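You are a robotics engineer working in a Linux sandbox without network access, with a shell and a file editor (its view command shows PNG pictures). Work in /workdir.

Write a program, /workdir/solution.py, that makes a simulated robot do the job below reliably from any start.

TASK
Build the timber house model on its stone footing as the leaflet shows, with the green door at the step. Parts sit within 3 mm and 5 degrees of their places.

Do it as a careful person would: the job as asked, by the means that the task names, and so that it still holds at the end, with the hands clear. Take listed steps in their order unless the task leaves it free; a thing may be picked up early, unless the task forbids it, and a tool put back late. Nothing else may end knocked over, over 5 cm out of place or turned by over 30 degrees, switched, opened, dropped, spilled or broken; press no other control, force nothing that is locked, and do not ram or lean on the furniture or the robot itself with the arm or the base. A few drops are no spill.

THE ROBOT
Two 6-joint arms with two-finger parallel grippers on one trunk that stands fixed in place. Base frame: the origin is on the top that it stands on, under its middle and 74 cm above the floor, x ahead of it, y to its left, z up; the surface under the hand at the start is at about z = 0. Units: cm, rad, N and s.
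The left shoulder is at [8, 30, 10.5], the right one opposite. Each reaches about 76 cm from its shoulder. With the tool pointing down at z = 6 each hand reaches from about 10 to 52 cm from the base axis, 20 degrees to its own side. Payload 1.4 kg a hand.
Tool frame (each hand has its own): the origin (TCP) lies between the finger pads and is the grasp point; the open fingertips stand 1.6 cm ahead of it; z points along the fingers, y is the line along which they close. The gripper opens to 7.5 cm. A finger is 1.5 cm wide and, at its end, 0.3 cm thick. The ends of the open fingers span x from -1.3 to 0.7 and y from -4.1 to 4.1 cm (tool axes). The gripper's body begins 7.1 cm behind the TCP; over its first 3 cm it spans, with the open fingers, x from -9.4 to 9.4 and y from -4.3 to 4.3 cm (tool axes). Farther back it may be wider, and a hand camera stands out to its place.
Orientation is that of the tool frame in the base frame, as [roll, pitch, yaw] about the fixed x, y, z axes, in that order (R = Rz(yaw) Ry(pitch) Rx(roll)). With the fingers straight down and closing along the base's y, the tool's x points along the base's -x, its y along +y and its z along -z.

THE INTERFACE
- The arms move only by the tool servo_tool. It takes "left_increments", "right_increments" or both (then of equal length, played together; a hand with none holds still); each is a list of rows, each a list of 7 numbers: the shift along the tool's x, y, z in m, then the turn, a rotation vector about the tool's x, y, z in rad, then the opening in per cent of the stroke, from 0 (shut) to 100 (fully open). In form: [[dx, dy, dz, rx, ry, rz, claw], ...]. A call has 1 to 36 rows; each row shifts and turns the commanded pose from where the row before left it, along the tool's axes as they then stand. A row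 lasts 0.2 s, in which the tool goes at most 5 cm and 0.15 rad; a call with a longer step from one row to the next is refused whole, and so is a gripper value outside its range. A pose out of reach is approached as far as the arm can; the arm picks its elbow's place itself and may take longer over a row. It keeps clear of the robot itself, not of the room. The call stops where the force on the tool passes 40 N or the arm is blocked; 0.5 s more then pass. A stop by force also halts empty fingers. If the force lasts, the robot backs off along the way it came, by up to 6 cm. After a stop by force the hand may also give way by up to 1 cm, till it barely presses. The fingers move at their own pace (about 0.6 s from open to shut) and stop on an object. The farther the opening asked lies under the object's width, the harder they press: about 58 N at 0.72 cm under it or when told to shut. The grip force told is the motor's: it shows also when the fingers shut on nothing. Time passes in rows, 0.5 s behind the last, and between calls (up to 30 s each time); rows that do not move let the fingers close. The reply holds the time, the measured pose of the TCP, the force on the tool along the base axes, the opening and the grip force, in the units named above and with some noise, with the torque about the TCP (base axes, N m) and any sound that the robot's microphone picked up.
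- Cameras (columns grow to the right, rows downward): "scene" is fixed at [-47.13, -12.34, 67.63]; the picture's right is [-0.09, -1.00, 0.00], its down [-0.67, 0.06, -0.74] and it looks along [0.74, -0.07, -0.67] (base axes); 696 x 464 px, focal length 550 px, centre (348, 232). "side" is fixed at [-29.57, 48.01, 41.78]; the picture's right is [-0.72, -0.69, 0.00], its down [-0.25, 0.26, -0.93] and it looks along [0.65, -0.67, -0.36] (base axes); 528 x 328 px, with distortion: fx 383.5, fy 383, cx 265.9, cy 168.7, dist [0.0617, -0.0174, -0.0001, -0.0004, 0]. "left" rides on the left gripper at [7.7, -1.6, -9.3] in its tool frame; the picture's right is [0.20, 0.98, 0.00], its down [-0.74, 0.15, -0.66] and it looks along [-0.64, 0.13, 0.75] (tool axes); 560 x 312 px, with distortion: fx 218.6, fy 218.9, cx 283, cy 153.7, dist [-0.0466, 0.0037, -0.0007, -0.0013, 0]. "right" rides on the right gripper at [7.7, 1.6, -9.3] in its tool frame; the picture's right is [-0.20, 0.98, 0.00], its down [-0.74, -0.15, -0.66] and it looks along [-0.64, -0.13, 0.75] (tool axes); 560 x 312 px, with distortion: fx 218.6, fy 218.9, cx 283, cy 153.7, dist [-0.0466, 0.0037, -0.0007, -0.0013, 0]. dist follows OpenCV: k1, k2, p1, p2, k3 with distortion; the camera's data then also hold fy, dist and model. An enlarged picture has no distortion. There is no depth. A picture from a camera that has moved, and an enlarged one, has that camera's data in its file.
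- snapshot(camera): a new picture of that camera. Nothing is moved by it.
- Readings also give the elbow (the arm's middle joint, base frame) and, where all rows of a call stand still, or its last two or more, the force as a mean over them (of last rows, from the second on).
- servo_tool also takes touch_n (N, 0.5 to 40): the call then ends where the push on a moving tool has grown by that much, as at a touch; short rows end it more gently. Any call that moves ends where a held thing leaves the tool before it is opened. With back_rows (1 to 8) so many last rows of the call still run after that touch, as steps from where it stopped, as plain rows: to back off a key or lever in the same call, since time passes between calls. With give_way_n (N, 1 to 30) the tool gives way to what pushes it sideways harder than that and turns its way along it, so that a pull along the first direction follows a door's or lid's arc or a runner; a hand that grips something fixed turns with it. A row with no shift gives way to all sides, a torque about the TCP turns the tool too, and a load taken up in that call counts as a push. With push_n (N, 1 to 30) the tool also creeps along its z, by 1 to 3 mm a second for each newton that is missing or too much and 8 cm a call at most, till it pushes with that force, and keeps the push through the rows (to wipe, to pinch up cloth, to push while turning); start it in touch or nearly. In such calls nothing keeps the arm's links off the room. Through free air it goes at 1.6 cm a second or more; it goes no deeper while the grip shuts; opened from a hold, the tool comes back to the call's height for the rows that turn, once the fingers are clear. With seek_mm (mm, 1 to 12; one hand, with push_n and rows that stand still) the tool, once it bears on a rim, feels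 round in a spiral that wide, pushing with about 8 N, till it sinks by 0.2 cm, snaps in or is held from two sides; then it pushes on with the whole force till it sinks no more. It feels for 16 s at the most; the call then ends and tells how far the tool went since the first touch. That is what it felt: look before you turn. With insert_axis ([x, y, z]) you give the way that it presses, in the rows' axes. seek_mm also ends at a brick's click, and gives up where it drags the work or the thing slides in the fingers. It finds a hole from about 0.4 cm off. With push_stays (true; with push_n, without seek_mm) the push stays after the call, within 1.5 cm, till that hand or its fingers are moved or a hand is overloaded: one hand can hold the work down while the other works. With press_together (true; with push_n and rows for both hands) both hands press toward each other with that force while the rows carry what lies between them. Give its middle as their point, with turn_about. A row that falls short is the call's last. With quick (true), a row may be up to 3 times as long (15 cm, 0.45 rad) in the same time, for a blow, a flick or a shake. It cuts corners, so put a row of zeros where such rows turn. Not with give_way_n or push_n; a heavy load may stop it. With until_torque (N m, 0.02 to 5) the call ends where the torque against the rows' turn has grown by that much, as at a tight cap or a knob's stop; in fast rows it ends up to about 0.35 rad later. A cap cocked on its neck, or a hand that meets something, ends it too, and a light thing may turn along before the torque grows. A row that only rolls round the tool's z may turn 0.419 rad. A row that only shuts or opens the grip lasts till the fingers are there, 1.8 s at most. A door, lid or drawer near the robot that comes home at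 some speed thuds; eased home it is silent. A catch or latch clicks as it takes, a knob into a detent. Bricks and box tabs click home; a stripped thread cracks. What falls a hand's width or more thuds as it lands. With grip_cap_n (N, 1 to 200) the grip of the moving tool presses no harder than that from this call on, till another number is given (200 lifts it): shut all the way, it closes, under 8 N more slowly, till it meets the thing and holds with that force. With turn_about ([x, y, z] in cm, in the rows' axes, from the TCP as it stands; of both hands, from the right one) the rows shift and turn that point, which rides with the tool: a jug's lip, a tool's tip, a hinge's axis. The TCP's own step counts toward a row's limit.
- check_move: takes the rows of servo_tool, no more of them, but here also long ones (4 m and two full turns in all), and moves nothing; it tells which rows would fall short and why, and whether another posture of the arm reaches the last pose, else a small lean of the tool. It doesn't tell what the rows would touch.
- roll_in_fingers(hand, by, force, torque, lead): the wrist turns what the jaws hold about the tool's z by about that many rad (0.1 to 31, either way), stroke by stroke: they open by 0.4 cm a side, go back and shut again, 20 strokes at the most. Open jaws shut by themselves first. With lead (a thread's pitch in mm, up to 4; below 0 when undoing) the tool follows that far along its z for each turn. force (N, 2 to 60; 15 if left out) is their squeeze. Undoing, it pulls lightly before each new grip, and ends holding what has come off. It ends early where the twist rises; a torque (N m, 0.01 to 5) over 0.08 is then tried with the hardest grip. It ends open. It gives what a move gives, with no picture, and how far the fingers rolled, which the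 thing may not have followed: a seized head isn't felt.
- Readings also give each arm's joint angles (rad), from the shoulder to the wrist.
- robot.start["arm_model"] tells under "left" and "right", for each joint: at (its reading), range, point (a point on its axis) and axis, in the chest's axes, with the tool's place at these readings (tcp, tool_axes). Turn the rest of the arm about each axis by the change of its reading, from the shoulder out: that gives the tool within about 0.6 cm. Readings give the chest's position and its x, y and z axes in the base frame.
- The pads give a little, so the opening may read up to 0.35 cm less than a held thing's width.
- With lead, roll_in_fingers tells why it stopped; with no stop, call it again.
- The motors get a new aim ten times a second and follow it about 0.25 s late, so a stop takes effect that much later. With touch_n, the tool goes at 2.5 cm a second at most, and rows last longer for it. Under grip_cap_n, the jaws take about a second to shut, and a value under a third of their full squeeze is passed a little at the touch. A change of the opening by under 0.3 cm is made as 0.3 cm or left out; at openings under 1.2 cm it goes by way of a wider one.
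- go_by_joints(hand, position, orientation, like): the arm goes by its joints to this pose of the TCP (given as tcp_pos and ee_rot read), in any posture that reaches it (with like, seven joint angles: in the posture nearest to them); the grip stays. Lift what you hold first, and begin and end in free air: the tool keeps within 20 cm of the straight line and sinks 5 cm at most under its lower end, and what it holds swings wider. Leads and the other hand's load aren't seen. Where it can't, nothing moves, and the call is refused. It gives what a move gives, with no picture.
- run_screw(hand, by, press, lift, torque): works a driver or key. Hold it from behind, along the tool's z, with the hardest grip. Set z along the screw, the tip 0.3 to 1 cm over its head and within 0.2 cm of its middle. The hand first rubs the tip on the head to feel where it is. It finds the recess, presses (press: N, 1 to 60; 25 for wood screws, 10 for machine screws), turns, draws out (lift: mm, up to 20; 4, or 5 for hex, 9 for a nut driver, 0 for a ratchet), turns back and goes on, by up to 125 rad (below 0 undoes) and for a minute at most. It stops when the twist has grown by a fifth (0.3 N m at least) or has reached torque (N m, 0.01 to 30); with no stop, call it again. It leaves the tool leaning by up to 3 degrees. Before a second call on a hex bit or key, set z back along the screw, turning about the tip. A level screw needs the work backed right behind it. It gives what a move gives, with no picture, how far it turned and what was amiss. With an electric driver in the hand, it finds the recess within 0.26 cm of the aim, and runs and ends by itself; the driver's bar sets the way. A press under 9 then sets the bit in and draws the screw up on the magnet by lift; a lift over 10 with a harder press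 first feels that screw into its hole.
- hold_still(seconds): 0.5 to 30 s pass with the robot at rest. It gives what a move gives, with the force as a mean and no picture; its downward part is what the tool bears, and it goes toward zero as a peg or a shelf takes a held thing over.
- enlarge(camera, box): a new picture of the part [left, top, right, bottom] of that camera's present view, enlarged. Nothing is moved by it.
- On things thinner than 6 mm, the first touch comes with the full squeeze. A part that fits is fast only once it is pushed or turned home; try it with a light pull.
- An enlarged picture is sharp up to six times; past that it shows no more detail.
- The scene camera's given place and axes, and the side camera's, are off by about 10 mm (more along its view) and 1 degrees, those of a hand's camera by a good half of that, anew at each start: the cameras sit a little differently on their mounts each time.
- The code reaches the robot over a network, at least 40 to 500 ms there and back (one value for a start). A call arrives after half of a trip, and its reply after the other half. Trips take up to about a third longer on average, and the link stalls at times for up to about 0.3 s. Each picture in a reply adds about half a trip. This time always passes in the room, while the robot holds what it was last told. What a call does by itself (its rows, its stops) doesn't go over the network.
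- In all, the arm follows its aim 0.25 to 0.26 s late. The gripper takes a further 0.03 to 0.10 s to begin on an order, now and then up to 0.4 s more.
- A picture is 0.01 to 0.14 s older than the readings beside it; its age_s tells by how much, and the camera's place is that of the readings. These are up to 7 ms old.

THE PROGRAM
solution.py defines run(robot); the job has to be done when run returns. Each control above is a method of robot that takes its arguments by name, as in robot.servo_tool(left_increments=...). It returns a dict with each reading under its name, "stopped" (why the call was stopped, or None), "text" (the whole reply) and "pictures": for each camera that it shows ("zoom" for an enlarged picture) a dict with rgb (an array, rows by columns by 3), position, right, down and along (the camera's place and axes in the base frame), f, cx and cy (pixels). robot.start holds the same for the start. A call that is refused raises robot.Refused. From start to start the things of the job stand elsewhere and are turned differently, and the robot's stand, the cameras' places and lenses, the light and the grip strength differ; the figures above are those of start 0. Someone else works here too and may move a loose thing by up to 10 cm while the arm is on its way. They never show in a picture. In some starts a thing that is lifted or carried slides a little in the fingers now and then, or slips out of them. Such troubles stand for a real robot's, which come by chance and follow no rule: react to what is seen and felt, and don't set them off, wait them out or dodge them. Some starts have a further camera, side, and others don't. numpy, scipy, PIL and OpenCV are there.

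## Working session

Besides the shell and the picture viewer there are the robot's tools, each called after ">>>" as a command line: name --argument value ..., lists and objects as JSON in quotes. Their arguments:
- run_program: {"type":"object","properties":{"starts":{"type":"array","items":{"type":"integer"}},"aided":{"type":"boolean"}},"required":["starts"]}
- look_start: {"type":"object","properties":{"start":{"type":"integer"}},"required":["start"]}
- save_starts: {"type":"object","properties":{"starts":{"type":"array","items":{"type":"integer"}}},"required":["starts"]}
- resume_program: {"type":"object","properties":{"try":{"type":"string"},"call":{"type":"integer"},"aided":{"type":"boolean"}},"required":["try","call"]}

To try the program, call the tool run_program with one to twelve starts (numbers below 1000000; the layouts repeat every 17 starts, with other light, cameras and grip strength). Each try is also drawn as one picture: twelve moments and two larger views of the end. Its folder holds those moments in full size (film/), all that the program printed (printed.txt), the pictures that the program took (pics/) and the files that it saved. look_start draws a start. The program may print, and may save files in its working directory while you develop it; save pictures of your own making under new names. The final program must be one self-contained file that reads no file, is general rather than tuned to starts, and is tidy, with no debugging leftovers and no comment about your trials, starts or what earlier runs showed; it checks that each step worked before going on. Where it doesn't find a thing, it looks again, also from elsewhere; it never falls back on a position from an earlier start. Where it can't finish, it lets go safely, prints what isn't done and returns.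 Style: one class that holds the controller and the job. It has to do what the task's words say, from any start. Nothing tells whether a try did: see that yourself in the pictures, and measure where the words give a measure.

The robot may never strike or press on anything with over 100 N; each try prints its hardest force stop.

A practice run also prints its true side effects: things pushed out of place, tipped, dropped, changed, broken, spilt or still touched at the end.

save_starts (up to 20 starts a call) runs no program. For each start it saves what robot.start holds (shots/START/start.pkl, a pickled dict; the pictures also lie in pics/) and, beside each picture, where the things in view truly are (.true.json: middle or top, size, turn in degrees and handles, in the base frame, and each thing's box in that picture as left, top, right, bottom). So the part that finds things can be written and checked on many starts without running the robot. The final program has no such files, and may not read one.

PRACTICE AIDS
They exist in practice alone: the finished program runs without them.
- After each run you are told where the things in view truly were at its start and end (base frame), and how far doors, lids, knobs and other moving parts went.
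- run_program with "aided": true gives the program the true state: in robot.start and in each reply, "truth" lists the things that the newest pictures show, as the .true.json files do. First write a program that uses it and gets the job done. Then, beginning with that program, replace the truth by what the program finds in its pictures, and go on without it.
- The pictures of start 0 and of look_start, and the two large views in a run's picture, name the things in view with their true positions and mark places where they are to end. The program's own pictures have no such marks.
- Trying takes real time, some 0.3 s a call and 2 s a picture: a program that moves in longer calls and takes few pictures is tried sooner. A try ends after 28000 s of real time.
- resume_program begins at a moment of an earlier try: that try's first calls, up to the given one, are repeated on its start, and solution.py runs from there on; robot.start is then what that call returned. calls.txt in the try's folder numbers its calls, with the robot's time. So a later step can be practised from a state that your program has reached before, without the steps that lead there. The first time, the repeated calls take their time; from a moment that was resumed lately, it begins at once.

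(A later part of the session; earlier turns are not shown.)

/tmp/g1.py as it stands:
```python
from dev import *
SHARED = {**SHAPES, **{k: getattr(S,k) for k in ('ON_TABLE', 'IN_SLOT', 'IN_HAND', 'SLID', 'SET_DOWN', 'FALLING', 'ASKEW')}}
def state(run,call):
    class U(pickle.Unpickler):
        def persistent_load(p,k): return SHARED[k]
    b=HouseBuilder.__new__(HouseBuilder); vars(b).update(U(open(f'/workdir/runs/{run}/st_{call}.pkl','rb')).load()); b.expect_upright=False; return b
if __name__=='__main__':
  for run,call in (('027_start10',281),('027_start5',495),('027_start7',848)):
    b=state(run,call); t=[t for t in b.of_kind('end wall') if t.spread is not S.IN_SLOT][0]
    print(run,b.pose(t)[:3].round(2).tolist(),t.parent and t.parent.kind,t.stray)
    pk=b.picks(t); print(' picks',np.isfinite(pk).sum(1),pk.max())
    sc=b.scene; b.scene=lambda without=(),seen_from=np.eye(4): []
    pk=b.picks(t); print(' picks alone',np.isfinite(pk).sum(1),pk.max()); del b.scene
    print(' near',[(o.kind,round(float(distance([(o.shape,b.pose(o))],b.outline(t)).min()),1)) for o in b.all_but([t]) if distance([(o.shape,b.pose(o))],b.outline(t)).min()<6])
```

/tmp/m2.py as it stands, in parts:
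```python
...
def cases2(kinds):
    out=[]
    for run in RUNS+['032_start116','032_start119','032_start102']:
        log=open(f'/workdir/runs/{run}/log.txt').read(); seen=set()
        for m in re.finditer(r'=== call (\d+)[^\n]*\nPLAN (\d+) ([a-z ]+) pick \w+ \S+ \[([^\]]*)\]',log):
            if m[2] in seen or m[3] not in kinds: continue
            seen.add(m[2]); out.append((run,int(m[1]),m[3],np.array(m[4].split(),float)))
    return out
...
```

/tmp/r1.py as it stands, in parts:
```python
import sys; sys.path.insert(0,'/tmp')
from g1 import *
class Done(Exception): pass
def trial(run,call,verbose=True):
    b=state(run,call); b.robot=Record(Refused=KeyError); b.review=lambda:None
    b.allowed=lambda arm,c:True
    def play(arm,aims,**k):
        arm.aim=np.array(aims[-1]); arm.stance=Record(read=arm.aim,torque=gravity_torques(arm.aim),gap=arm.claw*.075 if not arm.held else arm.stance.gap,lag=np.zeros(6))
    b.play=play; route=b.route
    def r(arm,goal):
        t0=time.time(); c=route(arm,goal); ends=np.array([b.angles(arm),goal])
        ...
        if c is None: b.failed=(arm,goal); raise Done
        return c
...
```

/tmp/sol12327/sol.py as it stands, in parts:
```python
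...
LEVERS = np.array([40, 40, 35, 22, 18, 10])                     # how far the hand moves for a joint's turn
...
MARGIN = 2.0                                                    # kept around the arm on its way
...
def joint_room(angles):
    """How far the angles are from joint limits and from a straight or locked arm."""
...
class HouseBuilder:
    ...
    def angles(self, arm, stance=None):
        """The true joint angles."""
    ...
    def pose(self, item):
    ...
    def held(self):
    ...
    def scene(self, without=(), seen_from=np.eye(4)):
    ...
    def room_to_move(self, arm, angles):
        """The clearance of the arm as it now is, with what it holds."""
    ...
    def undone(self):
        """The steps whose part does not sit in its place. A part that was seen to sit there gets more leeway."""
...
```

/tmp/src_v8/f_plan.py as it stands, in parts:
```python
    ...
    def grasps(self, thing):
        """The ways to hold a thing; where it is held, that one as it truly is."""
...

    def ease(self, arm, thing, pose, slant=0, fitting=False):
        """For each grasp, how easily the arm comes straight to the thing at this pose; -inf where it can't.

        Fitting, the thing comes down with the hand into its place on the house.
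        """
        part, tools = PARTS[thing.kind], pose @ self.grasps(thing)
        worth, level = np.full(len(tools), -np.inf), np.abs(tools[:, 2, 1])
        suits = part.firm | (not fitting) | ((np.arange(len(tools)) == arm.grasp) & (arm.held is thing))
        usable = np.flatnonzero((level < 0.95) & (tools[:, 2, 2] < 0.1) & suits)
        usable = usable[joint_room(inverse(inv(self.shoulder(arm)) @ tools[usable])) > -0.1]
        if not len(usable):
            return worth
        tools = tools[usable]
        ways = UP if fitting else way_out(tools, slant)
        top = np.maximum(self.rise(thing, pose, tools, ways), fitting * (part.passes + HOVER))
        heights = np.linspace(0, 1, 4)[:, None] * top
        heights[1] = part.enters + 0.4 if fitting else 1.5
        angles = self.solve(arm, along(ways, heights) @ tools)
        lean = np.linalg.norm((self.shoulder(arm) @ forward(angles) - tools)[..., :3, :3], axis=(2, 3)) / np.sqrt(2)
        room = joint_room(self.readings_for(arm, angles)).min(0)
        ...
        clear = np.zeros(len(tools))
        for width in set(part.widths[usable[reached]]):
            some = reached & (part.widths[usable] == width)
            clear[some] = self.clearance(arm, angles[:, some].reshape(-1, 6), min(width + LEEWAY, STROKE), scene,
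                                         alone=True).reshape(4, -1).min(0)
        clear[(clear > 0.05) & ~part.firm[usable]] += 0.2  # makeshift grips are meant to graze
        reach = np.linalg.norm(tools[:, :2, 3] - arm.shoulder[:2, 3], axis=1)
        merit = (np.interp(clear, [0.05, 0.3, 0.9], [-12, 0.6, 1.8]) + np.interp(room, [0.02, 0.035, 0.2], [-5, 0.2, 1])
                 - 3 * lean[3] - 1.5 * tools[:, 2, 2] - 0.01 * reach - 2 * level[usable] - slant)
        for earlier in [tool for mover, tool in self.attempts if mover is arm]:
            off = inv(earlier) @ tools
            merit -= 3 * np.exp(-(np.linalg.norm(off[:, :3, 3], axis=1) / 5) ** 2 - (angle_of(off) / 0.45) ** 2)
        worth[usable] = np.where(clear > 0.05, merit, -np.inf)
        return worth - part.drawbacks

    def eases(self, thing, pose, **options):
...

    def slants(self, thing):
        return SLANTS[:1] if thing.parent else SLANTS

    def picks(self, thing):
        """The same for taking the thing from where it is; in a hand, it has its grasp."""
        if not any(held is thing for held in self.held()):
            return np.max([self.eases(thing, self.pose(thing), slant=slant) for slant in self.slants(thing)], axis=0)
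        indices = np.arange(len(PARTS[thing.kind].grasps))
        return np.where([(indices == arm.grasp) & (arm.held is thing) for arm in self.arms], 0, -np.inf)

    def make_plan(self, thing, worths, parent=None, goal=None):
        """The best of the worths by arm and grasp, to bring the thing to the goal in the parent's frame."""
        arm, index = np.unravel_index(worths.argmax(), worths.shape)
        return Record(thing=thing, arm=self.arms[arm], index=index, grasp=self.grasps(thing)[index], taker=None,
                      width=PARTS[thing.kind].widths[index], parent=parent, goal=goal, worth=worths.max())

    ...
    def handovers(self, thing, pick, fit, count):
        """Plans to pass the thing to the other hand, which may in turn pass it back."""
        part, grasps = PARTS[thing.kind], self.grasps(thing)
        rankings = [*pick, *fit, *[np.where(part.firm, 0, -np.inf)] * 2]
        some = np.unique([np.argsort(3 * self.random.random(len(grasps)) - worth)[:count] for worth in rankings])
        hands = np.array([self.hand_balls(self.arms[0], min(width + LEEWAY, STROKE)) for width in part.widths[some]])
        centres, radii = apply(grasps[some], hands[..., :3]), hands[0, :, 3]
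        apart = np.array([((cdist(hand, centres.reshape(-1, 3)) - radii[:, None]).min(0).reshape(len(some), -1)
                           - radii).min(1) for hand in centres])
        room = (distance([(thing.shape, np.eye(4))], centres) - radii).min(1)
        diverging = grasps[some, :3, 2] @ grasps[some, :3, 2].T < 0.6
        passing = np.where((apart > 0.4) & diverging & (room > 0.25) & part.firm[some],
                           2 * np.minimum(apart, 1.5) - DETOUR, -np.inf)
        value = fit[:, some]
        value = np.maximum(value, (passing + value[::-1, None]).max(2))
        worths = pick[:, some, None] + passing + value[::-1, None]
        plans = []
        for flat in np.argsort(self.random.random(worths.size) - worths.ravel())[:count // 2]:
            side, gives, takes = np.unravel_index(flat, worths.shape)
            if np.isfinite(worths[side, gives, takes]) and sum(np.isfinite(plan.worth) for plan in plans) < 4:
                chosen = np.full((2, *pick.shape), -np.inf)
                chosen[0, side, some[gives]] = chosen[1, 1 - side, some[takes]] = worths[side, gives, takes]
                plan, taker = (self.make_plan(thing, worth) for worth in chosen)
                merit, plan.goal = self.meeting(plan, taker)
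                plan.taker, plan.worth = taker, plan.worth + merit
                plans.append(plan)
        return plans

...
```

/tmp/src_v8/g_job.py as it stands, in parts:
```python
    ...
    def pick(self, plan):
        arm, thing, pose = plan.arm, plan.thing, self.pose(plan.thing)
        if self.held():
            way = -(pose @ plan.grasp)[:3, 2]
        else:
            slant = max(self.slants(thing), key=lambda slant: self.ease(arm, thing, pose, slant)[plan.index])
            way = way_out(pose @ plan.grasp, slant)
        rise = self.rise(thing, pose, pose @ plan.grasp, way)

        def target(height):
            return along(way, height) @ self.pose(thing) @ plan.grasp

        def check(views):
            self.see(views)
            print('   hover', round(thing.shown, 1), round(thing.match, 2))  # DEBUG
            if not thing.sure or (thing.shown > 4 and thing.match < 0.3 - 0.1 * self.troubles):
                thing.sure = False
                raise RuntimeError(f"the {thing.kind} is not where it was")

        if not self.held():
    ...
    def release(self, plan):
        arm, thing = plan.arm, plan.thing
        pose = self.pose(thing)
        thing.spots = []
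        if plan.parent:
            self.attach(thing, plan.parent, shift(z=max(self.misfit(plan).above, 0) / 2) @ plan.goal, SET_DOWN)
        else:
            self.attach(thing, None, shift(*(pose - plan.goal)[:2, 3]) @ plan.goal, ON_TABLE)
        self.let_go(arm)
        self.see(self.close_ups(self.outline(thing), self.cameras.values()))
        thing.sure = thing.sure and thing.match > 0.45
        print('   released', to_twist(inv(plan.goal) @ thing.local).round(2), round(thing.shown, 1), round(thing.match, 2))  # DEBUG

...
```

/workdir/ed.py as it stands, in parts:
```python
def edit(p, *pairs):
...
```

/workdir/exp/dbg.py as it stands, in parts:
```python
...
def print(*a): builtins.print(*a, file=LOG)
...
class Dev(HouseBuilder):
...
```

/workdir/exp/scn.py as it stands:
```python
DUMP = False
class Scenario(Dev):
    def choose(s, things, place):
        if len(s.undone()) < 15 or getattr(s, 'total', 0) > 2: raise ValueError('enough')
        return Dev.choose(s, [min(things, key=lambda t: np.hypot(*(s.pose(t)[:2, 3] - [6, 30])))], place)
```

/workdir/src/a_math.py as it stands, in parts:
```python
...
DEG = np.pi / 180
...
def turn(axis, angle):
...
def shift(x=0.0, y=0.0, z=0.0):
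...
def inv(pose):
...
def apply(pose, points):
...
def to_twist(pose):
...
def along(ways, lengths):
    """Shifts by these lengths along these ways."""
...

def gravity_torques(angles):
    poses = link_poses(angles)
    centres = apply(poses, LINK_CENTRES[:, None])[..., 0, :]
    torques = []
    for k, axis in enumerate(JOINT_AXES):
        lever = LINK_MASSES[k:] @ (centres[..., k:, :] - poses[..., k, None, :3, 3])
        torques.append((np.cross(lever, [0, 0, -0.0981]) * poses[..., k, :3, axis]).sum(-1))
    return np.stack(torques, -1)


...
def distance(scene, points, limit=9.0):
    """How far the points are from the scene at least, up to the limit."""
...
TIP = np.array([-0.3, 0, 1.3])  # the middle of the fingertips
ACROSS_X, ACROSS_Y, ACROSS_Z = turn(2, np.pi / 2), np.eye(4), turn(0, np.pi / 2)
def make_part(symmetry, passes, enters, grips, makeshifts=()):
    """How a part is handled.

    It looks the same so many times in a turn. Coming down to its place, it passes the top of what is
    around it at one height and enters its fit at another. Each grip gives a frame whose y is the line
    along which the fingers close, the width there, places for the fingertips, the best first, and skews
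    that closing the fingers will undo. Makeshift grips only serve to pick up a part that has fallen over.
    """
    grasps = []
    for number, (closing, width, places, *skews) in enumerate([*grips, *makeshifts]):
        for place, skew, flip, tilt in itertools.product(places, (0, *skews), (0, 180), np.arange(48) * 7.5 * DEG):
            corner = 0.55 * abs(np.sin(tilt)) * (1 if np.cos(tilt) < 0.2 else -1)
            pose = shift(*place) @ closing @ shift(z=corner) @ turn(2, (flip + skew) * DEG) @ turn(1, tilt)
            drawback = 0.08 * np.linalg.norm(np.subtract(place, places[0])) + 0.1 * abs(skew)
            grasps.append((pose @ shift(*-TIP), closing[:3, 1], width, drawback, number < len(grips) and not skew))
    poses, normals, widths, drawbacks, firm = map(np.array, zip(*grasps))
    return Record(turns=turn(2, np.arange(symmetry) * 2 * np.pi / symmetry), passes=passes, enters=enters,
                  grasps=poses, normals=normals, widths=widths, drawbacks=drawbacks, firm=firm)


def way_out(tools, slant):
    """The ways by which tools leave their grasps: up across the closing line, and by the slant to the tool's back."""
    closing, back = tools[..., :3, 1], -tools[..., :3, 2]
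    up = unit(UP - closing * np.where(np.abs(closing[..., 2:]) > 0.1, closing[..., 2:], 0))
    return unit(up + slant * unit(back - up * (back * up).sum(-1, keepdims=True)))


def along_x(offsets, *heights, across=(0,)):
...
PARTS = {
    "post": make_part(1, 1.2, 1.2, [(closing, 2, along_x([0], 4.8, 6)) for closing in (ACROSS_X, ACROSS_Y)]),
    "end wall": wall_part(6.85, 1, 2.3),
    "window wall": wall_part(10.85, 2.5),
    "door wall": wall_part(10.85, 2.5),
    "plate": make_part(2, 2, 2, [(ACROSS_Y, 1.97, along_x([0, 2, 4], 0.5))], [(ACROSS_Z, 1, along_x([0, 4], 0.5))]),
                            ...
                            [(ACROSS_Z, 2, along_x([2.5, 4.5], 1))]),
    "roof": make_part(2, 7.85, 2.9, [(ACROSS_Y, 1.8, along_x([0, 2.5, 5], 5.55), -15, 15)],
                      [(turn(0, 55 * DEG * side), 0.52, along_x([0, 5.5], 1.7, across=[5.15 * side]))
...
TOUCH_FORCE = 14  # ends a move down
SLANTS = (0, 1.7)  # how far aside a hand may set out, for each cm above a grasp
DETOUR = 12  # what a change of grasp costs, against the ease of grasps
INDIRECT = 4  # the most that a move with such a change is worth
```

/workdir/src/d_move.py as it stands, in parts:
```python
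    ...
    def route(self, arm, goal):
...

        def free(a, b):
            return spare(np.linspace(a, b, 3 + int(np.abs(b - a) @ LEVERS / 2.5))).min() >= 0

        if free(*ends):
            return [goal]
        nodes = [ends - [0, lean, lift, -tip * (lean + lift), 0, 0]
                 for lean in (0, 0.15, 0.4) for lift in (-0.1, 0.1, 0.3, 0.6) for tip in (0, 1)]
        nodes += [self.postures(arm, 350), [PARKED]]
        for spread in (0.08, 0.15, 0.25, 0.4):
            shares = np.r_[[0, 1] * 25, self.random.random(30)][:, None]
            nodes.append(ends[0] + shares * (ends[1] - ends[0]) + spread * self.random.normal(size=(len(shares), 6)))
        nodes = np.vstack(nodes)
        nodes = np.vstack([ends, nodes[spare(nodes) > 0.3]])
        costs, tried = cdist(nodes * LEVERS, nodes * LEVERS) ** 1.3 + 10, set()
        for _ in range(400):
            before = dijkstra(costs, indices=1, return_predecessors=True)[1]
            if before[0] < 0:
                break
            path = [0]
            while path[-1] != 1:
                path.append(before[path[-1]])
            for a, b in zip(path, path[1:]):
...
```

```bash
cd /workdir; python3 - <<'E'
import sys; sys.path.insert(0,'/workdir')
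from ed import edit
edit('/workdir/src/a_math.py',
("""    along which the fingers close, the width there, places for the fingertips, the best first, and skews
    that closing the fingers will undo. Makeshift grips only serve to pick up a part that has fallen over.
""","""    along which the fingers close, the width there, and places for the fingertips, the best first.
    Makeshift grips only serve to pick up a part that has fallen over.
"""),
("(closing, width, places, *skews) in","(closing, width, places) in"),
("for place, skew, flip, tilt in itertools.product(places, (0, *skews), (0, 180), np.arange(48) * 7.5 * DEG):","for place, flip, tilt in itertools.product(places, (0, np.pi), np.arange(48) * 7.5 * DEG):"),
("turn(2, (flip + skew) * DEG)","turn(2, flip)"),
("np.subtract(place, places[0])) + 0.1 * abs(skew)","np.subtract(place, places[0])) + 0.5 * (number >= len(grips))"),
("number < len(grips) and not skew))","number < len(grips)))"),
("5.55), -15, 15)],","5.55))],"),
("""    "post": make_part(1, 1.2, 1.2, [(closing, 2, along_x([0], 4.8, 6)) for closing in (ACROSS_X, ACROSS_Y)]),
""","""    "post": make_part(1, 1.2, 1.2, [(closing, 2, along_x([0], 4.8, 6)) for closing in (ACROSS_X, ACROSS_Y)],
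                      [(closing, width, along_x([0], *heights)) for closing in (ACROSS_X, ACROSS_Y)
                       for width, heights in ((2, (3, 1)), (0.7, [9]))]),
"""),
("""SLANTS = (0, 1.7)  # how far aside a hand may set out, for each cm above a grasp
""",""),
("""INDIRECT = 4  # the most that a move with such a change is worth
""","""INDIRECT = 4  # the most that a move with such a change is worth
# How a hand may come to a grasp: from so far aside for each cm above it, and with a skew that closing will undo.
APPROACHES = [Record(slant=slant, skewed=bool(yaw or roll), drawback=slant + 8 * bool(yaw or roll) + 0.05 * abs(roll),
                     skew=shift(*TIP) @ turn(2, yaw * DEG) @ turn(0, roll * DEG) @ shift(*-TIP))
              for yaw in (0, -18, 18) for roll in (0, -14, 14) for slant in (0, 1.7)]
"""))
edit('/workdir/src/f_plan.py',
("def ease(self, arm, thing, pose, slant=0, fitting=False):","def ease(self, arm, thing, pose, approach=APPROACHES[0], fitting=False):"),
("""        part, tools = PARTS[thing.kind], pose @ self.grasps(thing)
""","""        part, grasps = PARTS[thing.kind], self.grasps(thing)
        tools = pose @ grasps @ approach.skew
"""),
("""        if not len(usable):
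""","""        if approach.skewed and len(usable):
            squared = apply(tools[usable] @ inv(grasps[usable]), thing.shape.skin)
            usable = usable[np.minimum(distance(self.scene([thing]), squared, 1.0), squared[..., 2]).min(1) > -0.35]
        if not len(usable):
"""),
("way_out(tools, slant)\n","way_out(tools, approach.slant)\n"),
("- 2 * level[usable] - slant)","- 2 * level[usable] - approach.drawback)"),
("""    def slants(self, thing):
        return SLANTS[:1] if thing.parent else SLANTS
""","""    def approaches(self, thing):
        return APPROACHES[:1] if thing.parent else APPROACHES
"""),
("""            return np.max([self.eases(thing, self.pose(thing), slant=slant) for slant in self.slants(thing)], axis=0)
""","""            pose = self.pose(thing)
            return np.max([self.eases(thing, pose, approach=approach) for approach in self.approaches(thing)], axis=0)
"""))
edit('/workdir/src/g_job.py',
("""        if self.held():
            way = -(pose @ plan.grasp)[:3, 2]
        else:
            slant = max(self.slants(thing), key=lambda slant: self.ease(arm, thing, pose, slant)[plan.index])
            way = way_out(pose @ plan.grasp, slant)
        rise = self.rise(thing, pose, pose @ plan.grasp, way)

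        def target(height):
            return along(way, height) @ self.pose(thing) @ plan.grasp
""","""        grasp, way = plan.grasp, -(pose @ plan.grasp)[:3, 2]
        if not self.held():
            approach = max(self.approaches(thing), key=lambda one: self.ease(arm, thing, pose, one)[plan.index])
            grasp = grasp @ approach.skew
            way = way_out(pose @ grasp, approach.slant)
            print('   approach', approach.slant, to_twist(approach.skew)[3:] / DEG, PARTS[thing.kind].firm[plan.index])  # DEBUG
        rise = self.rise(thing, pose, pose @ grasp, way)

        def target(height):
            return along(way, height) @ self.pose(thing) @ grasp
"""))
E
time ./py /tmp/m2.py 4 "post,plate,gable,door wall,window wall"
```

```text
Still running in the background as job /tmp/bash_jobs.1000/21c642c133a5 (pid 12347).
```

```bash
cd /tmp/bash_jobs.1000/21c642c133a5 && ls && cat rc; cat stdout stderr; ps aux | grep m2.py | head
```

```text
pid
rc
stderr
stdout
waiter
0
post 320 fail 3 poor 9 time 2.8
plate 152 fail 0 poor 1 time 1.7
gable 152 fail 1 poor 2 time 3.1
door wall 76 fail 3 poor 2 time 1.2
window wall 76 fail 7 poor 3 time 1.7
('029_start68', 574, 'door wall') 3 [-8. 22.] [] 4.4 [0 0] 1.3
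('031_start104', 176, 'post') 0 [15. 34.] [('post', 1.7), ('post', 1.9)] 0.5 [0 0] 4.0
('029_start72', 391, 'window wall') 0 [34. 28.] [('footing', 1.0), ('rack', 2.8), ('end wall', 4.1), ('post', 4.4), ('post', 4.1)] 1.0 [0 0] 2.5
('029_start73', 200, 'post') 3 [13. 27.] [] 1.6 [0 0] 4.5
('029_start75', 300, 'window wall') 0 [37. 30.] [('footing', 0.6), ('rack', 1.8), ('end wall', 3.3), ('post', 3.9), ('post', 4.8)] 0.6 [0 0] 2.3
('029_start77', 350, 'window wall') 2 [32. 32.] [('footing', 1.9), ('rack', 0.2), ('end wall', 1.7), ('post', 5.0)] 0.2 [0 0] 2.3
('031_start113', 358, 'window wall') 0 [48. 37.] [('leaflet', 1.3), ('rack', 0.9), ('end wall', 2.7), ('end wall', 2.0)] 0.9 [0 0] 3.0
('031_start113', 358, 'window wall') 1 [46. 33.] [('leaflet', 2.4), ('rack', 0.2), ('end wall', 1.5), ('end wall', 4.3)] 0.2 [0 0] 3.8
('031_start113', 558, 'door wall') 1 [48. 42.] [('rack', 0.7)] 0.7 [0 0] 3.4
('031_start113', 558, 'door wall') 2 [48. 40.] [('leaflet', 3.8), ('rack', 0.4)] 0.3 [0 0] 3.3
('031_start113', 712, 'gable') 2 [36.  1.] [('footing', 0.2), ('window wall', 5.0), ('end wall', 4.2), ('gable', 2.8), ('post', 3.3), ('post', 3.8)] 0.2 [0 0] 4.8
('031_start99', 108, 'post') 3 [  6. -10.] [('post', 1.8)] 1.8 [0 0] 4.5
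('029_start69', 300, 'window wall') 0 [45. 36.] [('footing', 3.0), ('leaflet', 1.6), ('rack', 0.5), ('door wall', 2.3), ('end wall', 2.1), ('end wall', 3.9)] 0.5 [0 0] 3.1
('029_start69', 300, 'window wall') 3 [47. 38.] [('leaflet', 1.1), ('rack', 1.1), ('door wall', 1.3), ('end wall', 2.7)] 1.0 [0 0] 2.3

real	15m38.817s
user	30m9.499s
sys	0m3.879s
agent    12527  0.0  0.0   4320  2648 ?        S    17:31   0:00 grep m2.py
```

```bash
cd /workdir; python3 - <<'E'
import sys; sys.path.insert(0,'/workdir')
from ed import edit
edit('/workdir/src/f_plan.py',
("""        if not any(held is thing for held in self.held()):
            pose = self.pose(thing)
            return np.max([self.eases(thing, pose, approach=approach) for approach in self.approaches(thing)], axis=0)
        indices = np.arange(len(PARTS[thing.kind].grasps))
        return np.where([(indices == arm.grasp) & (arm.held is thing) for arm in self.arms], 0, -np.inf)
""","""        indices = np.arange(len(PARTS[thing.kind].grasps))
        worths = np.where([(indices == arm.grasp) & (arm.held is thing) for arm in self.arms], 0, -np.inf)
        if not np.isfinite(worths).any():
            for approach in self.approaches(thing):
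                if not approach.skewed or (worths > 0).sum() < 12:
                    worths = np.maximum(worths, self.eases(thing, self.pose(thing), approach=approach))
        return worths
"""))
E
time timeout 550 ./py /tmp/r1.py 2>&1 | cut -c1-260
```

```text
== 032_start110 280
PLAN 12 post place left 0.9 [33.8 34.1  6.4] direct 
  route left 2 room [3.5 1.8] jroom [0.22 0.37]  2.6s
== 032_start119 209
PLAN 13 post pick right 2.6 [-8.5 -7.3 -0. ] direct 
   approach 0 [0. 0. 0.] True
  route left 4 room [3.32 3.5 ] jroom [0.18 0.09]  1.5s
  route right FAIL room [2.06 1.03] jroom [0.21 0.04] [[0.68, 0.1, 1.71, 1.32, 0.12, -1.76], [2.34, 0.26, 1.56, 1.5, 0.15, -0.62]] 6.3s
== 032_start119 308
PLAN 12 post place right -5.6 [ -2.2 -10.3   4.5] [10. -7.  0.] 
  route right FAIL room [3.26 2.47] jroom [0.12 0.08] [[2.43, -0.12, 2.2, 1.19, 0.37, 1.94], [2.28, 0.05, 2.53, 1.0, 1.12, -1.08]] 5.9s
== 032_start102 226
PLAN 13 post pick right 2.8 [-8.7 -7.2  0. ] direct 
   approach 0 [0. 0. 0.] True
  route left 1 room [3.5 3.5] jroom [0.07 0.09]  0.0s
  route right FAIL room [2.08 1.18] jroom [0.21 0.04] [[0.69, 0.1, 1.71, 1.33, 0.12, -1.75], [2.35, 0.26, 1.57, 1.5, 0.15, -0.62]] 5.1s
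== 032_start116 348
PLAN 12 post pick right 1.2 [  2.5 -16.1   1. ] [ 37. -43.   0.] 
   approach 0 [0. 0. 0.] False
  route left 1 room [2.69 3.5 ] jroom [0.1  0.09]  0.0s
  route right 4 room [3.5  0.74] jroom [0.12 0.23]  1.7s
== 031_start85 249
PLAN 12 post pick left -0.2 [ -3.5 -16.9   1. ] [20.  1. 20.] HANDOVER
   approach 0 [0. 0. 0.] False
  route right 3 room [2.13 3.5 ] jroom [0.04 0.09]  0.4s
  route left 3 room [3.5  1.62] jroom [0.3  0.45]  0.7s
real	1m12.584s
user	1m10.953s
sys	0m1.418s
```

```bash
cd /workdir; cat > /tmp/r2.py <<'E'
import sys; sys.path.insert(0,'/tmp')
from r1 import *
def rrt(self,arm,goal,iters=1500):
    ends = np.array([self.angles(arm), goal])
    tight = np.minimum(self.room_to_move(arm, ends) - 0.25, MARGIN)
    def spare(angles):
        margin = np.minimum((tight + 0.1 * np.abs(angles[:, None] - ends) @ LEVERS).min(1), MARGIN)
        within = joint_room(angles) > min(0, *joint_room(ends)) - 0.01
        return np.where(within, self.room_to_move(arm, angles) - margin, -1)
    def extend(tree,target):
        nearest=min(tree,key=lambda path:np.abs(path[-1]-target)@LEVERS)
        line=np.linspace(nearest[-1],target,3+int(np.abs(target-nearest[-1])@LEVERS/2.5))
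        reached=np.minimum.accumulate(spare(line[:16]))>=0
        n=reached.sum()
        if n>1: tree.append(nearest+[line[n-1]])
        return tree[-1] if n>1 else None, n==len(line)
    trees=[[[ends[0]]],[[ends[1]]]]
    for k in range(iters):
        one,two=trees if k%2 else trees[::-1]
        target=one[self.random.integers(len(one))][-1]+self.random.normal(size=6)*self.random.choice([0.1,0.3,0.8])
        p,_=extend(one,target)
        if p is None: continue
        while True:
            q,done=extend(two,p[-1])
            if done: return k,len(p)+len(q)
            if q is None: break
    return None,[len(t) for t in trees],[np.ptp([p[-1] for p in t],axis=0) for t in trees]
for run,call in (('032_start119',209),('032_start119',308),('032_start102',226)):
    b=trial(run,call)
    for rep in range(3):
        t0=time.time(); print(rrt(b,*b.failed),round(time.time()-t0,1))
E
time timeout 550 ./py /tmp/r2.py 2>&1 | cut -c1-260
```

```text
PLAN 13 post pick right 2.6 [-8.5 -7.3 -0. ] direct 
   approach 0 [0. 0. 0.] True
  route left 4 room [3.32 3.5 ] jroom [0.18 0.09]  1.1s
  route right FAIL room [2.06 1.03] jroom [0.21 0.04] [[0.68, 0.1, 1.71, 1.32, 0.12, -1.76], [2.34, 0.26, 1.56, 1.5, 0.15, -0.62]] 4.7s
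(83, 18) 0.6
(224, 21) 1.5
(169, 17) 1.2
PLAN 12 post place right -5.6 [ -2.2 -10.3   4.5] [10. -7.  0.] 
  route right FAIL room [3.26 2.47] jroom [0.12 0.08] [[2.43, -0.12, 2.2, 1.19, 0.37, 1.94], [2.28, 0.05, 2.53, 1.0, 1.12, -1.08]] 5.4s
(41, 14) 0.4
(357, 24) 4.0
(427, 23) 3.8
PLAN 13 post pick right 2.8 [-8.7 -7.2  0. ] direct 
   approach 0 [0. 0. 0.] True
  route left 1 room [3.5 3.5] jroom [0.07 0.09]  0.0s
  route right FAIL room [2.08 1.18] jroom [0.21 0.04] [[0.69, 0.1, 1.71, 1.33, 0.12, -1.75], [2.35, 0.26, 1.57, 1.5, 0.15, -0.62]] 5.9s
(40, 18) 0.4
(200, 21) 2.0
(65, 12) 0.7
real	0m55.341s
user	0m54.396s
sys	0m0.911s
```

```bash
cd /workdir; python3 - <<'E'
import sys; sys.path.insert(0,'/workdir')
from ed import edit
edit('/workdir/src/a_math.py',
("""def gravity_torques(angles):""","""def joint_line(start, end):
    return np.linspace(start, end, 3 + int(np.abs(end - start) @ LEVERS / 2.5))


def shortest_way(nodes, spare):
    \"\"\"The corners of a way from the first of the nodes (joint angles) to the second with room to spare, or None.\"\"\"
    costs, tried = cdist(nodes * LEVERS, nodes * LEVERS) ** 1.3 + 10, set()
    for _ in range(400):
        before = dijkstra(costs, indices=1, return_predecessors=True)[1]
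        if before[0] < 0:
            break
        path = [0]
        while path[-1] != 1:
            path.append(before[path[-1]])
        for a, b in zip(path, path[1:]):
            if (a, b) not in tried and spare(joint_line(nodes[a], nodes[b])).min() < 0:
                costs[a, b] = costs[b, a] = np.inf
                break
            tried.add((a, b))
        else:
            return list(nodes[path[1:]])
    return None


def winding_way(ends, spare, random):
    \"\"\"The same out of a narrow place: two trees of ways grow from the ends till they meet.\"\"\"
    def grow(tree, target):
        branch = tree[np.argmin(np.abs([way[-1] - target for way in tree]) @ LEVERS)]
        line = joint_line(branch[-1], target)
        count = np.minimum.accumulate(spare(line[:16]) > 0.1).sum()
        if count > 1:
            tree.append(branch + [line[count - 1]])
        return count > 1

    trees = [[[end]] for end in ends]
    for _ in range(1500):
        one, two = trees = trees[::-1]
        if grow(one, one[random.integers(len(one))][-1] + random.choice([0.1, 0.3, 0.8]) * random.normal(size=6)):
            while grow(two, one[-1][-1]):
                if np.allclose(two[-1][-1], one[-1][-1]):
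                    return shortest_way(np.vstack([ends, *one[-1][1:], *two[-1][1:-1]]), spare)
    return None


def gravity_torques(angles):"""))
edit('/workdir/src/d_move.py',
("""        def free(a, b):
            return spare(np.linspace(a, b, 3 + int(np.abs(b - a) @ LEVERS / 2.5))).min() >= 0

        if free(*ends):
""","""        if spare(joint_line(*ends)).min() >= 0:
"""),
(("""        nodes = np.vstack([ends, nodes[spare(nodes) > 0.3]])
""","""        return None

    def try_travel"""),"""        return shortest_way(np.vstack([ends, nodes[spare(nodes) > 0.3]]), spare) or winding_way(ends, spare, self.random)

    def try_travel"""))
E
cat ed.py; sed -n '/def route/,/def travel/p' src/d_move.py
```

```text
def edit(p, *pairs):
    s=open(p).read()
    for a,b in pairs:
        if isinstance(a,tuple):
            i=s.index(a[0]); j=s.index(a[1],i) if a[1] else len(s); s=s[:i]+b+s[j:]
        else:
            assert s.count(a)==1,(p,a,s.count(a)); s=s.replace(a,b)
    open(p,'w').write(s)
    def route(self, arm, goal):
        """Corners of a free way to the goal's angles, or None. Near its ends it may be as tight as they are."""
        ends = np.array([self.angles(arm), goal])
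        tight = np.minimum(self.room_to_move(arm, ends) - 0.25, MARGIN)

        def spare(angles):
            margin = np.minimum((tight + 0.1 * np.abs(angles[:, None] - ends) @ LEVERS).min(1), MARGIN)
            within = joint_room(angles) > min(0, *joint_room(ends)) - 0.01
            return np.where(within, self.room_to_move(arm, angles) - margin, -1)

        if spare(joint_line(*ends)).min() >= 0:
            return [goal]
        nodes = [ends - [0, lean, lift, -tip * (lean + lift), 0, 0]
                 for lean in (0, 0.15, 0.4) for lift in (-0.1, 0.1, 0.3, 0.6) for tip in (0, 1)]
        nodes += [self.postures(arm, 350), [PARKED]]
        for spread in (0.08, 0.15, 0.25, 0.4):
            shares = np.r_[[0, 1] * 25, self.random.random(30)][:, None]
            nodes.append(ends[0] + shares * (ends[1] - ends[0]) + spread * self.random.normal(size=(len(shares), 6)))
        nodes = np.vstack(nodes)
        return shortest_way(np.vstack([ends, nodes[spare(nodes) > 0.3]]), spare) or winding_way(ends, spare, self.random)

    def try_travel        return None

    def try_travel(self, arm, goal, *beyond):
        """Go to the goal's angles if there is a free way, and the robot allows it and the angles beyond."""
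        if np.isnan([goal, *beyond]).any():
            return False
        arm.way = UP
        if np.abs(goal - self.angles(arm)).max() < 0.03:
            return True
        for shyness in (0, 2, 4):
            self.shyness = shyness
            corners = self.route(arm, goal)
            self.shyness = 0
            if corners is None:
                break
            if self.allowed(arm, [*corners, *beyond]):
                arm.leads = []
                self.play(arm, self.paced(arm, self.readings_for(arm, np.array(corners))))
                return True
        return False

    def travel(self, arm, goal, *beyond):
```

```bash
cd /workdir; python3 - <<'E'
import sys; sys.path.insert(0,'/workdir')
from ed import edit
edit('/workdir/src/d_move.py',
("""        return shortest_way(np.vstack([ends, nodes[spare(nodes) > 0.3]]), spare) or winding_way(ends, spare, self.random)

    def try_travel        return None
""","""        nodes = np.vstack([ends, nodes[spare(nodes) > 0.3]])
        return shortest_way(nodes, spare) or winding_way(ends, spare, self.random)
"""),
("""            within = joint_room(angles) > min(0, *joint_room(ends)) - 0.01
""","""            within = joint_room(angles) > min(0, *joint_room(ends)) - 0.01
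            within &= angles[:, 1] > min(-0.8, *ends[:, 1]) - 0.01  # the elbow does not go far back
"""))
E
time timeout 550 ./py /tmp/r1.py 2>&1 | cut -c1-200
cat > exp/skew.py <<'E'


for _a in APPROACHES:
    if _a.skewed: _a.drawback -= 9.5
_R = np.random.default_rng()


class Scenario(Dev):
    def picks(s, thing):
        if any(h is thing for h in s.held()) or thing.parent: return Dev.picks(s, thing)
        return np.max([s.eases(thing, s.pose(thing), approach=a) for a in s.approaches(thing)], axis=0)

    def approaches(s, thing):
        if thing.parent or s.troubles > 1: return Dev.approaches(s, thing)
        R = np.random.default_rng(len(s.undone()) + int(abs(s.things[0].local[0, 3])) * 100)
        return [APPROACHES[0]] + [APPROACHES[k] for k in 2 * R.permutation(np.arange(1, 9))[:3]]
E
./mk skew
```

```text
== 032_start110 280
PLAN 12 post place left 0.9 [33.8 34.1  6.4] direct 
  route left 2 room [3.5 1.8] jroom [0.22 0.37]  1.9s
== 032_start119 209
PLAN 13 post pick right 2.6 [-8.5 -7.3 -0. ] direct 
   approach 0 [0. 0. 0.] True
  route left 4 room [3.32 3.5 ] jroom [0.18 0.09]  1.3s
  route right 4 room [2.06 1.03] jroom [0.21 0.04]  6.1s
== 032_start119 308
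PLAN 12 post place right -5.6 [ -2.2 -10.3   4.5] [10. -7.  0.] 
  route right 6 room [3.26 2.47] jroom [0.12 0.08]  10.9s
== 032_start102 226
PLAN 13 post pick right 2.8 [-8.7 -7.2  0. ] direct 
   approach 0 [0. 0. 0.] True
  route left 1 room [3.5 3.5] jroom [0.07 0.09]  0.0s
  route right 5 room [2.08 1.18] jroom [0.21 0.04]  9.2s
== 032_start116 348
PLAN 12 post pick right 1.2 [  2.5 -16.1   1. ] [ 37. -43.   0.] 
   approach 0 [0. 0. 0.] False
  route left 1 room [2.69 3.5 ] jroom [0.1  0.09]  0.0s
  route right 4 room [3.5  0.74] jroom [0.12 0.23]  2.6s
== 031_start85 249
PLAN 12 post pick left -0.2 [ -3.5 -16.9   1. ] [20.  1. 20.] HANDOVER
   approach 0 [0. 0. 0.] False
  route right 3 room [2.13 3.5 ] jroom [0.04 0.09]  0.5s
  route left 3 room [3.5  1.62] jroom [0.3  0.45]  0.8s
real	1m15.885s
user	1m14.301s
sys	0m1.449s
```

>>> run_program --starts '[2,9]'

```text
start 2: the program ran to its end; ended at 1204 s after 935 calls; force stops 0; side effects: none; picture: runs/034_start2/film.png
truly, at the start (base frame, cm): stone footing middle [33.0, 16.0, 1.3], turned -82.0 degrees; corner post middle [22.2, 29.7, 4.9], turned -108.0 degrees; corner post middle [16.7, 28.9, 4.9], turned 38.0 degrees; corner post middle [17.4, 39.3, 4.9], turned -73.0 degrees; corner post middle [20.2, 48.8, 4.9], turned -23.0 degrees; window wall middle [39.9, 42.8, 3.9], turned 6.0 degrees; end wall middle [40.6, 37.3, 3.9], turned 6.0 degrees; end wall middle [39.3, 48.3, 3.9], turned 6.0 degrees; door wall middle [38.7, 53.7, 3.9], turned 6.0 degrees; wall plate middle [12.5, 5.4, 0.5], turned -95.0 degrees; wall plate middle [19.2, -2.4, 0.5], turned -88.0 degrees; gable middle [40.8, -0.4, 2.3], turned -87.0 degrees; gable middle [41.4, -6.6, 2.3], turned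 -89.0 degrees; ridge beam middle [31.5, -12.8, 2.6], turned -77.0 degrees; roof middle [49.6, -20.4, 3.2], turned -123.0 degrees; chimney middle [35.1, -26.0, 1.5], turned -111.0 degrees
truly, at the end (base frame, cm): stone footing middle [33.0, 16.0, 1.3], turned -82.0 degrees; corner post middle [28.2, 21.4, 5.7], turned -82.0 degrees; corner post middle [36.2, 22.5, 5.7], turned -172.0 degrees; corner post middle [37.8, 10.6, 5.7], turned 98.0 degrees; corner post middle [29.9, 9.5, 5.7], turned 8.0 degrees; window wall middle [37.1, 16.6, 5.3], turned -82.0 degrees; end wall middle [32.2, 21.9, 5.3], turned 8.0 degrees; end wall middle [33.9, 10.0, 5.3], turned 8.0 degrees; door wall middle [29.0, 15.5, 5.3], turned -82.0 degrees; wall plate middle [29.1, 15.4, 9.1], turned -82.0 degrees; wall plate middle [37.0, 16.6, 9.1], turned -82.0 degrees; gable middle [32.2, 21.9, 11.9], turned -82.0 degrees; gable middle [33.8, 10.0, 11.9], turned -83.0 degrees; ridge beam middle [33.0, 16.0, 15.0], turned -82.0 degrees; roof middle [33.0, 16.0, 13.0], turned -82.0 degrees; chimney middle [33.1, 16.1, 17.7], turned -82.0 degrees
The house is built. END troubles 0 call 935 clock 1204 cpu 279

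start 9: the program ran to its end; ended at 1145 s after 900 calls; force stops 0; side effects: none; picture: runs/034_start9/film.png
truly, at the start (base frame, cm): stone footing middle [35.6, 14.9, 1.3], turned -67.0 degrees; corner post middle [14.5, 21.9, 4.9], turned -68.0 degrees; corner post middle [28.5, 30.8, 4.9], turned -6.0 degrees; corner post middle [18.7, 36.5, 4.9], turned -128.0 degrees; corner post middle [28.1, 51.6, 4.9], turned -23.0 degrees; window wall middle [36.3, 42.9, 3.9], turned -6.0 degrees; end wall middle [35.7, 37.4, 3.9], turned -6.0 degrees; end wall middle [36.9, 48.3, 3.9], turned -6.0 degrees; door wall middle [37.5, 53.8, 3.9], turned -6.0 degrees; wall plate middle [18.3, -0.7, 0.5], turned -78.0 degrees; wall plate middle [24.4, -7.1, 0.5], turned -96.0 degrees; gable middle [41.3, -1.3, 2.3], turned -103.0 degrees; gable middle [37.5, -7.0, 2.3], turned -91.0 degrees; ridge beam middle [29.5, -8.0, 2.6], turned -90.0 degrees; roof middle [50.3, -23.9, 3.2], turned -112.0 degrees; chimney middle [30.4, -23.7, 1.5], turned -129.0 degrees
truly, at the end (base frame, cm): stone footing middle [35.6, 14.9, 1.3], turned -67.0 degrees; corner post middle [36.9, 22.0, 5.7], turned -157.0 degrees; corner post middle [29.5, 18.8, 5.7], turned -67.0 degrees; corner post middle [41.6, 11.0, 5.7], turned 114.0 degrees; corner post middle [34.3, 7.8, 5.7], turned 23.0 degrees; window wall middle [39.2, 16.5, 5.3], turned -67.0 degrees; end wall middle [33.3, 20.4, 5.3], turned 23.0 degrees; end wall middle [37.9, 9.4, 5.3], turned 23.0 degrees; door wall middle [31.8, 13.3, 5.3], turned -67.0 degrees; wall plate middle [31.8, 13.4, 9.1], turned -67.0 degrees; wall plate middle [39.3, 16.6, 9.1], turned -67.0 degrees; gable middle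 [37.9, 9.4, 11.9], turned -67.0 degrees; gable middle [33.2, 20.4, 11.9], turned -67.0 degrees; ridge beam middle [35.5, 15.0, 15.0], turned -67.0 degrees; roof middle [35.5, 15.0, 13.0], turned -67.0 degrees; chimney middle [35.5, 14.9, 17.7], turned -157.0 degrees
The house is built. END troubles 0 call 900 clock 1145 cpu 246
```

```bash
cd /workdir; for r in 034_start2 034_start9; do echo == $r; grep -E "^PLAN.*pick|approach|picked|doubt|follow" runs/$r/log.txt | cut -c1-110 | awk '/^PLAN/{printf "\n%s %s %s|", $3,$4,$5; next} {printf "%s |", $0}' | sed 's/   */ /g' | cut -c1-200; done
```

```text
== 034_start2

post pick left| approach 0 [ 0. 0. 18.] True | picked -0.1 1.95 [0. 0. 1.] |
post pick left| approach 0 [0. 0. 0.] True | picked -0.31 1.95 [0. 0. 1.] |
post pick left| approach 0 [ 0. 0. 18.] True | picked -0.08 1.95 [0. 0. 1.] |
post pick left| approach 0 [ 0. 0. -18.] True | picked -0.2 1.95 [0. 0. 1.] |
window wall pick| approach 0 [0. 0. 0.] True | picked -0.05 0.53 [0. 0. 1.] |
end wall pick| approach 0 [0. 0. 0.] True | picked -0.05 0.53 [0. 0. 1.] |
end wall pick| approach 0 [0. 0. 0.] True | picked 0.09 0.53 [0. 0. 1.] |
door wall pick| approach 0 [0. 0. 0.] True | picked -0.18 0.53 [0. 0. 1.] |
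plate pick left| approach 0 [ 0. 0. -18.] True | picked -0.17 1.92 [0. 0. 1.] |
plate pick left| approach 0 [ 0. 0. -18.] True | picked -0.11 1.92 [0. 0. 1.] |
gable pick left| approach 0 [0. 0. 0.] True | picked -0.1 0.74 [0. 0. 1.] |
gable pick left| approach 0 [ 0. 0. -18.] True | picked -0.23 0.74 [-0.04 0.11 0.99] |
ridge beam pick| approach 0 [ 0. 0. 18.] True | picked 0.25 1.15 [-0.15 0.01 0.99] |
roof pick right| approach 0 [0. 0. 0.] True | picked -0.11 1.77 [0. 0. 1.] | doubt [('roof', 46, 0.2)] | follow -11.4 (np.float64(30.7), array([ 0.32, 0. , 0.24, 0. , 0.02, -0. ])) |
chimney pick right| approach 0 [ 0. 0. 18.] True | picked -0.1 2.17 [ 0.18 -0.12 0.98] |
== 034_start9

post pick left| approach 0 [ 0. 0. -18.] True | picked -0.12 1.93 [0. 0. 1.] |
post pick left| approach 0 [0. 0. 0.] True | picked -0.2 1.96 [0. 0. 1.] |
post pick left| approach 0 [ 0. 0. -18.] True | picked -0.23 1.96 [0. 0. 1.] | doubt [('post', 41, 0.21)] | follow -9.8 (np.float64(23.0), array([-0.68, -0. , 0.03, -0.01, 0.01, -0. ])) |
post pick left| approach 0 [ 0. 0. -18.] True | picked 0.03 1.96 [0. 0. 1.] |
window wall pick| approach 0 [0. 0. 0.] True | picked -0.18 0.53 [0. 0. 1.] |
end wall pick| approach 0 [0. 0. 0.] True | picked -0.15 0.53 [0. 0. 1.] |
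end wall pick| approach 0 [0. 0. 0.] True | picked -0.39 0.53 [0. 0. 1.] |
door wall pick| approach 0 [0. 0. 0.] True | picked -0.1 0.53 [0. 0. 1.] |
plate pick left| approach 0 [ 0. 0. 18.] True | picked -0.03 1.91 [0. 0. 1.] |
plate pick left| approach 0 [ 0. 0. -18.] True | picked -0.04 1.91 [0. 0. 1.] |
gable pick left| approach 0 [0. 0. 0.] True | picked 0.06 0.76 [0. 0. 1.] |
gable pick left| approach 0 [ 0. 0. 18.] True | picked -0.19 0.76 [-0.06 -0.1 0.99] |
ridge beam pick| approach 0 [ 0. 0. 18.] True | picked -0.02 1.15 [-0.11 0.03 0.99] |
roof pick right| approach 0 [0. 0. 0.] True | picked -0.2 1.77 [0. 0. 1.] |
chimney pick left| approach 0 [ 0. 0. -18.] True | picked -0.1 2.14 [0.08 0.17 0.98] | doubt [('chimney', 12, 0.34)] | follow -1.3 (np.float64(1.6), array([-0.54, 0.01, 0.16, 0. , 0.02, -0.01])) |
```

```bash
cd /workdir; printf "\n\nRESUME = ('032_start116', 348)\n" > exp/scn.py; ./mk scn; sed -n '346,350p' runs/032_start116/calls.txt | cut -c1-150
```

```text
346 643.6 s check_move
347 643.9 s check_move
348 645.7 s hold_still
349 670.2 s check_move
350 672.2 s servo_tool
```

>>> resume_program --try "032_start116" --call 348

```text
start 116: the program ran to its end; ended at 1760 s after 710 calls; force stops 0; side effects: none; picture: runs/035_start116/film.png
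truly, at the start (base frame, cm): stone footing middle [30.2, -13.0, 1.3], turned -36.0 degrees; corner post middle [12.1, -19.0, 4.9], turned -56.0 degrees; corner post middle [2.4, -9.2, 4.9], turned 13.0 degrees; corner post middle [1.1, -17.6, 4.9], turned -6.0 degrees; corner post middle [-2.0, -12.1, 4.9], turned 65.0 degrees; window wall middle [11.9, 4.6, 3.9], turned 38.0 degrees; end wall middle [15.4, 0.3, 3.9], turned 38.0 degrees; end wall middle [8.5, 8.9, 3.9], turned 38.0 degrees; door wall middle [5.1, 13.2, 3.9], turned 38.0 degrees; wall plate middle [26.5, -46.3, 0.5], turned -10.0 degrees; wall plate middle [29.3, -34.2, 0.5], turned -34.0 degrees; gable middle [42.9, -22.4, 2.3], turned -58.0 degrees; gable middle [48.7, -28.7, 2.3], turned -48.0 degrees; ridge beam middle [42.9, -36.8, 2.6], turned -45.0 degrees; roof middle [66.8, -29.8, 3.2], turned -49.0 degrees; chimney middle [56.5, -46.3, 1.5], turned -81.0 degrees
truly, at the end (base frame, cm): stone footing middle [30.2, -13.0, 1.3], turned -36.0 degrees; corner post middle [27.8, -6.3, 5.7], turned -126.0 degrees; corner post middle [37.5, -13.3, 5.7], turned 144.0 degrees; corner post middle [23.0, -12.8, 5.7], turned -36.0 degrees; corner post middle [32.7, -19.8, 5.7], turned 54.0 degrees; window wall middle [32.7, -9.8, 5.3], turned 144.0 degrees; end wall middle [35.1, -16.6, 5.3], turned 54.0 degrees; end wall middle [25.5, -9.5, 5.3], turned 54.0 degrees; door wall middle [27.9, -16.3, 5.3], turned -36.0 degrees; wall plate middle [32.6, -9.8, 9.1], turned 144.0 degrees; wall plate middle [27.9, -16.3, 9.1], turned 144.0 degrees; gable middle [35.0, -16.6, 11.9], turned -36.0 degrees; gable middle [25.4, -9.5, 11.9], turned -36.0 degrees; ridge beam middle [30.2, -13.1, 15.0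], turned -36.0 degrees; roof middle [66.8, -29.8, 3.2], turned -49.0 degrees; chimney middle [56.5, -46.3, 1.5], turned -81.0 degrees
Not in place: roof, chimney END troubles 12 call 1058 clock 1760 cpu 221
```

```bash
cd /workdir; grep -E "^PLAN|approach|picked|TROUBLE|REVIEW|   ->" runs/035_start116/log.txt | cut -c1-130 | awk '/^PLAN/{printf "\n%s|", $0; next} {printf "%s |", $0}' | sed 's/   */ /g' | cut -c1-240 | (head -8; echo ...; tail -8)
```

```text
PLAN 12 post pick right 1.2 [ 2.5 -16.1 1. ] [ 37. -43. 0.] | approach 0 [0. 0. 0.] False | picked -0.03 0.58 [0. 0. 1.] |
PLAN 12 post place right -1.3 [ 2.3 -16.3 5.6] [ 37. -43. 0.] |
PLAN 12 post pick right 8.0 [ 37.4 -42.9 0. ] direct | approach 0 [0. 0. 0.] True | picked -0.22 1.94 [0. 0. 1.] |
PLAN 12 post place right 4.0 [ 37.1 -42.9 6.7] direct |
PLAN 11 window wall pick left 7.4 [10.5 4.8 0.6] direct | approach 0 [0. 0. 0.] True | picked -0.14 0.54 [0. 0. 1.] |
PLAN 11 window wall place left 3.6 [10.5 4.8 4.4] direct |
PLAN 10 end wall pick left 6.8 [7.1 9.1 0.6] direct | approach 0 [0. 0. 0.] True | picked -0.05 0.54 [0. 0. 1.] |
...
```

```bash
cd /workdir; awk '/PLAN 3 ridge beam place/{s=1} s' runs/035_start116/log.txt | cut -c1-220 | tail -50; grep -h "roof pick" runs/*_start{14,31,48,65,82,99}/log.txt 2>/dev/null | head
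```

```text
=== call 980 clock 1623 cpu 208
REVIEW roof [ 65.3 -29.6  -0. ]
      [d177] 
   study roof 2 16.2 0.97
   -> True [ 65.4 -29.6  -0. ] [-0. -0.  1.]
TROUBLE no grasp brings the roof to its place
=== call 989 clock 1635 cpu 209
REVIEW roof [ 65.4 -29.6  -0. ]
      [d178] 
   study roof 2 24.5 0.96
   -> True [ 65.4 -29.5  -0. ] [-0. -0.  1.]
TROUBLE no grasp brings the roof to its place
=== call 1000 clock 1655 cpu 211
REVIEW roof [ 65.4 -29.5  -0. ]
      [d179] 
   study roof 2 21.7 0.97
   -> True [ 65.4 -29.4  -0. ] [-0. -0.  1.]
TROUBLE no grasp brings the roof to its place
=== call 1009 clock 1674 cpu 213
REVIEW roof [ 65.4 -29.4  -0. ]
      [d180] 
   study roof 2 23.5 0.96
   -> True [ 65.4 -29.5  -0. ] [-0. -0.  1.]
TROUBLE no grasp brings the roof to its place
=== call 1018 clock 1693 cpu 214
REVIEW roof [ 65.4 -29.5  -0. ]
      [d181] 
   study roof 2 21.4 0.94
   -> True [ 65.5 -29.6  -0. ] [-0. -0.  1.]
TROUBLE no grasp brings the roof to its place
=== call 1027 clock 1708 cpu 216
REVIEW roof [ 65.5 -29.6  -0. ]
      [d182] 
   study roof 2 15.2 0.93
   -> True [ 65.6 -29.8  -0. ] [-0. -0.  1.]
TROUBLE no grasp brings the roof to its place
=== call 1038 clock 1726 cpu 217
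REVIEW roof [ 65.6 -29.8  -0. ]
      [d183] 
   study roof 2 20.9 0.94
   -> True [ 65.4 -29.6  -0. ] [-0. -0.  1.]
TROUBLE no grasp brings the roof to its place
=== call 1047 clock 1740 cpu 219
REVIEW roof [ 65.4 -29.6  -0. ]
      [d184] 
   study roof 2 20.1 0.97
   -> True [ 65.4 -29.6  -0. ] [-0. -0.  1.]
TROUBLE no grasp brings the roof to its place
Stopped: no grasp brings the roof to its place
Not in place: roof, chimney
PLAN 2 roof pick right -4.6 [ 66.1 -30.1   0. ] [ 32. -37.]
PLAN 2 roof pick right -7.1 [ 66.1 -30.1   0. ] [ 32. -37.]
PLAN 2 roof pick right 6.4 [ 27.4 -36.9  -0. ] direct
PLAN roof pick right -3.6 [ 65.3 -30.8  -0. ] [22.  0. 15.] HANDOVER MAKESHIFT
PLAN roof pick right 6.2 [ 49.2 -32.8   0. ] direct  
PLAN 2 roof pick right -3.3 [ 66.3 -30.3  -0. ] [ 42. -37.   0.] 
PLAN 2 roof pick right 6.2 [ 41.6 -37.5  -0. ] direct 
```

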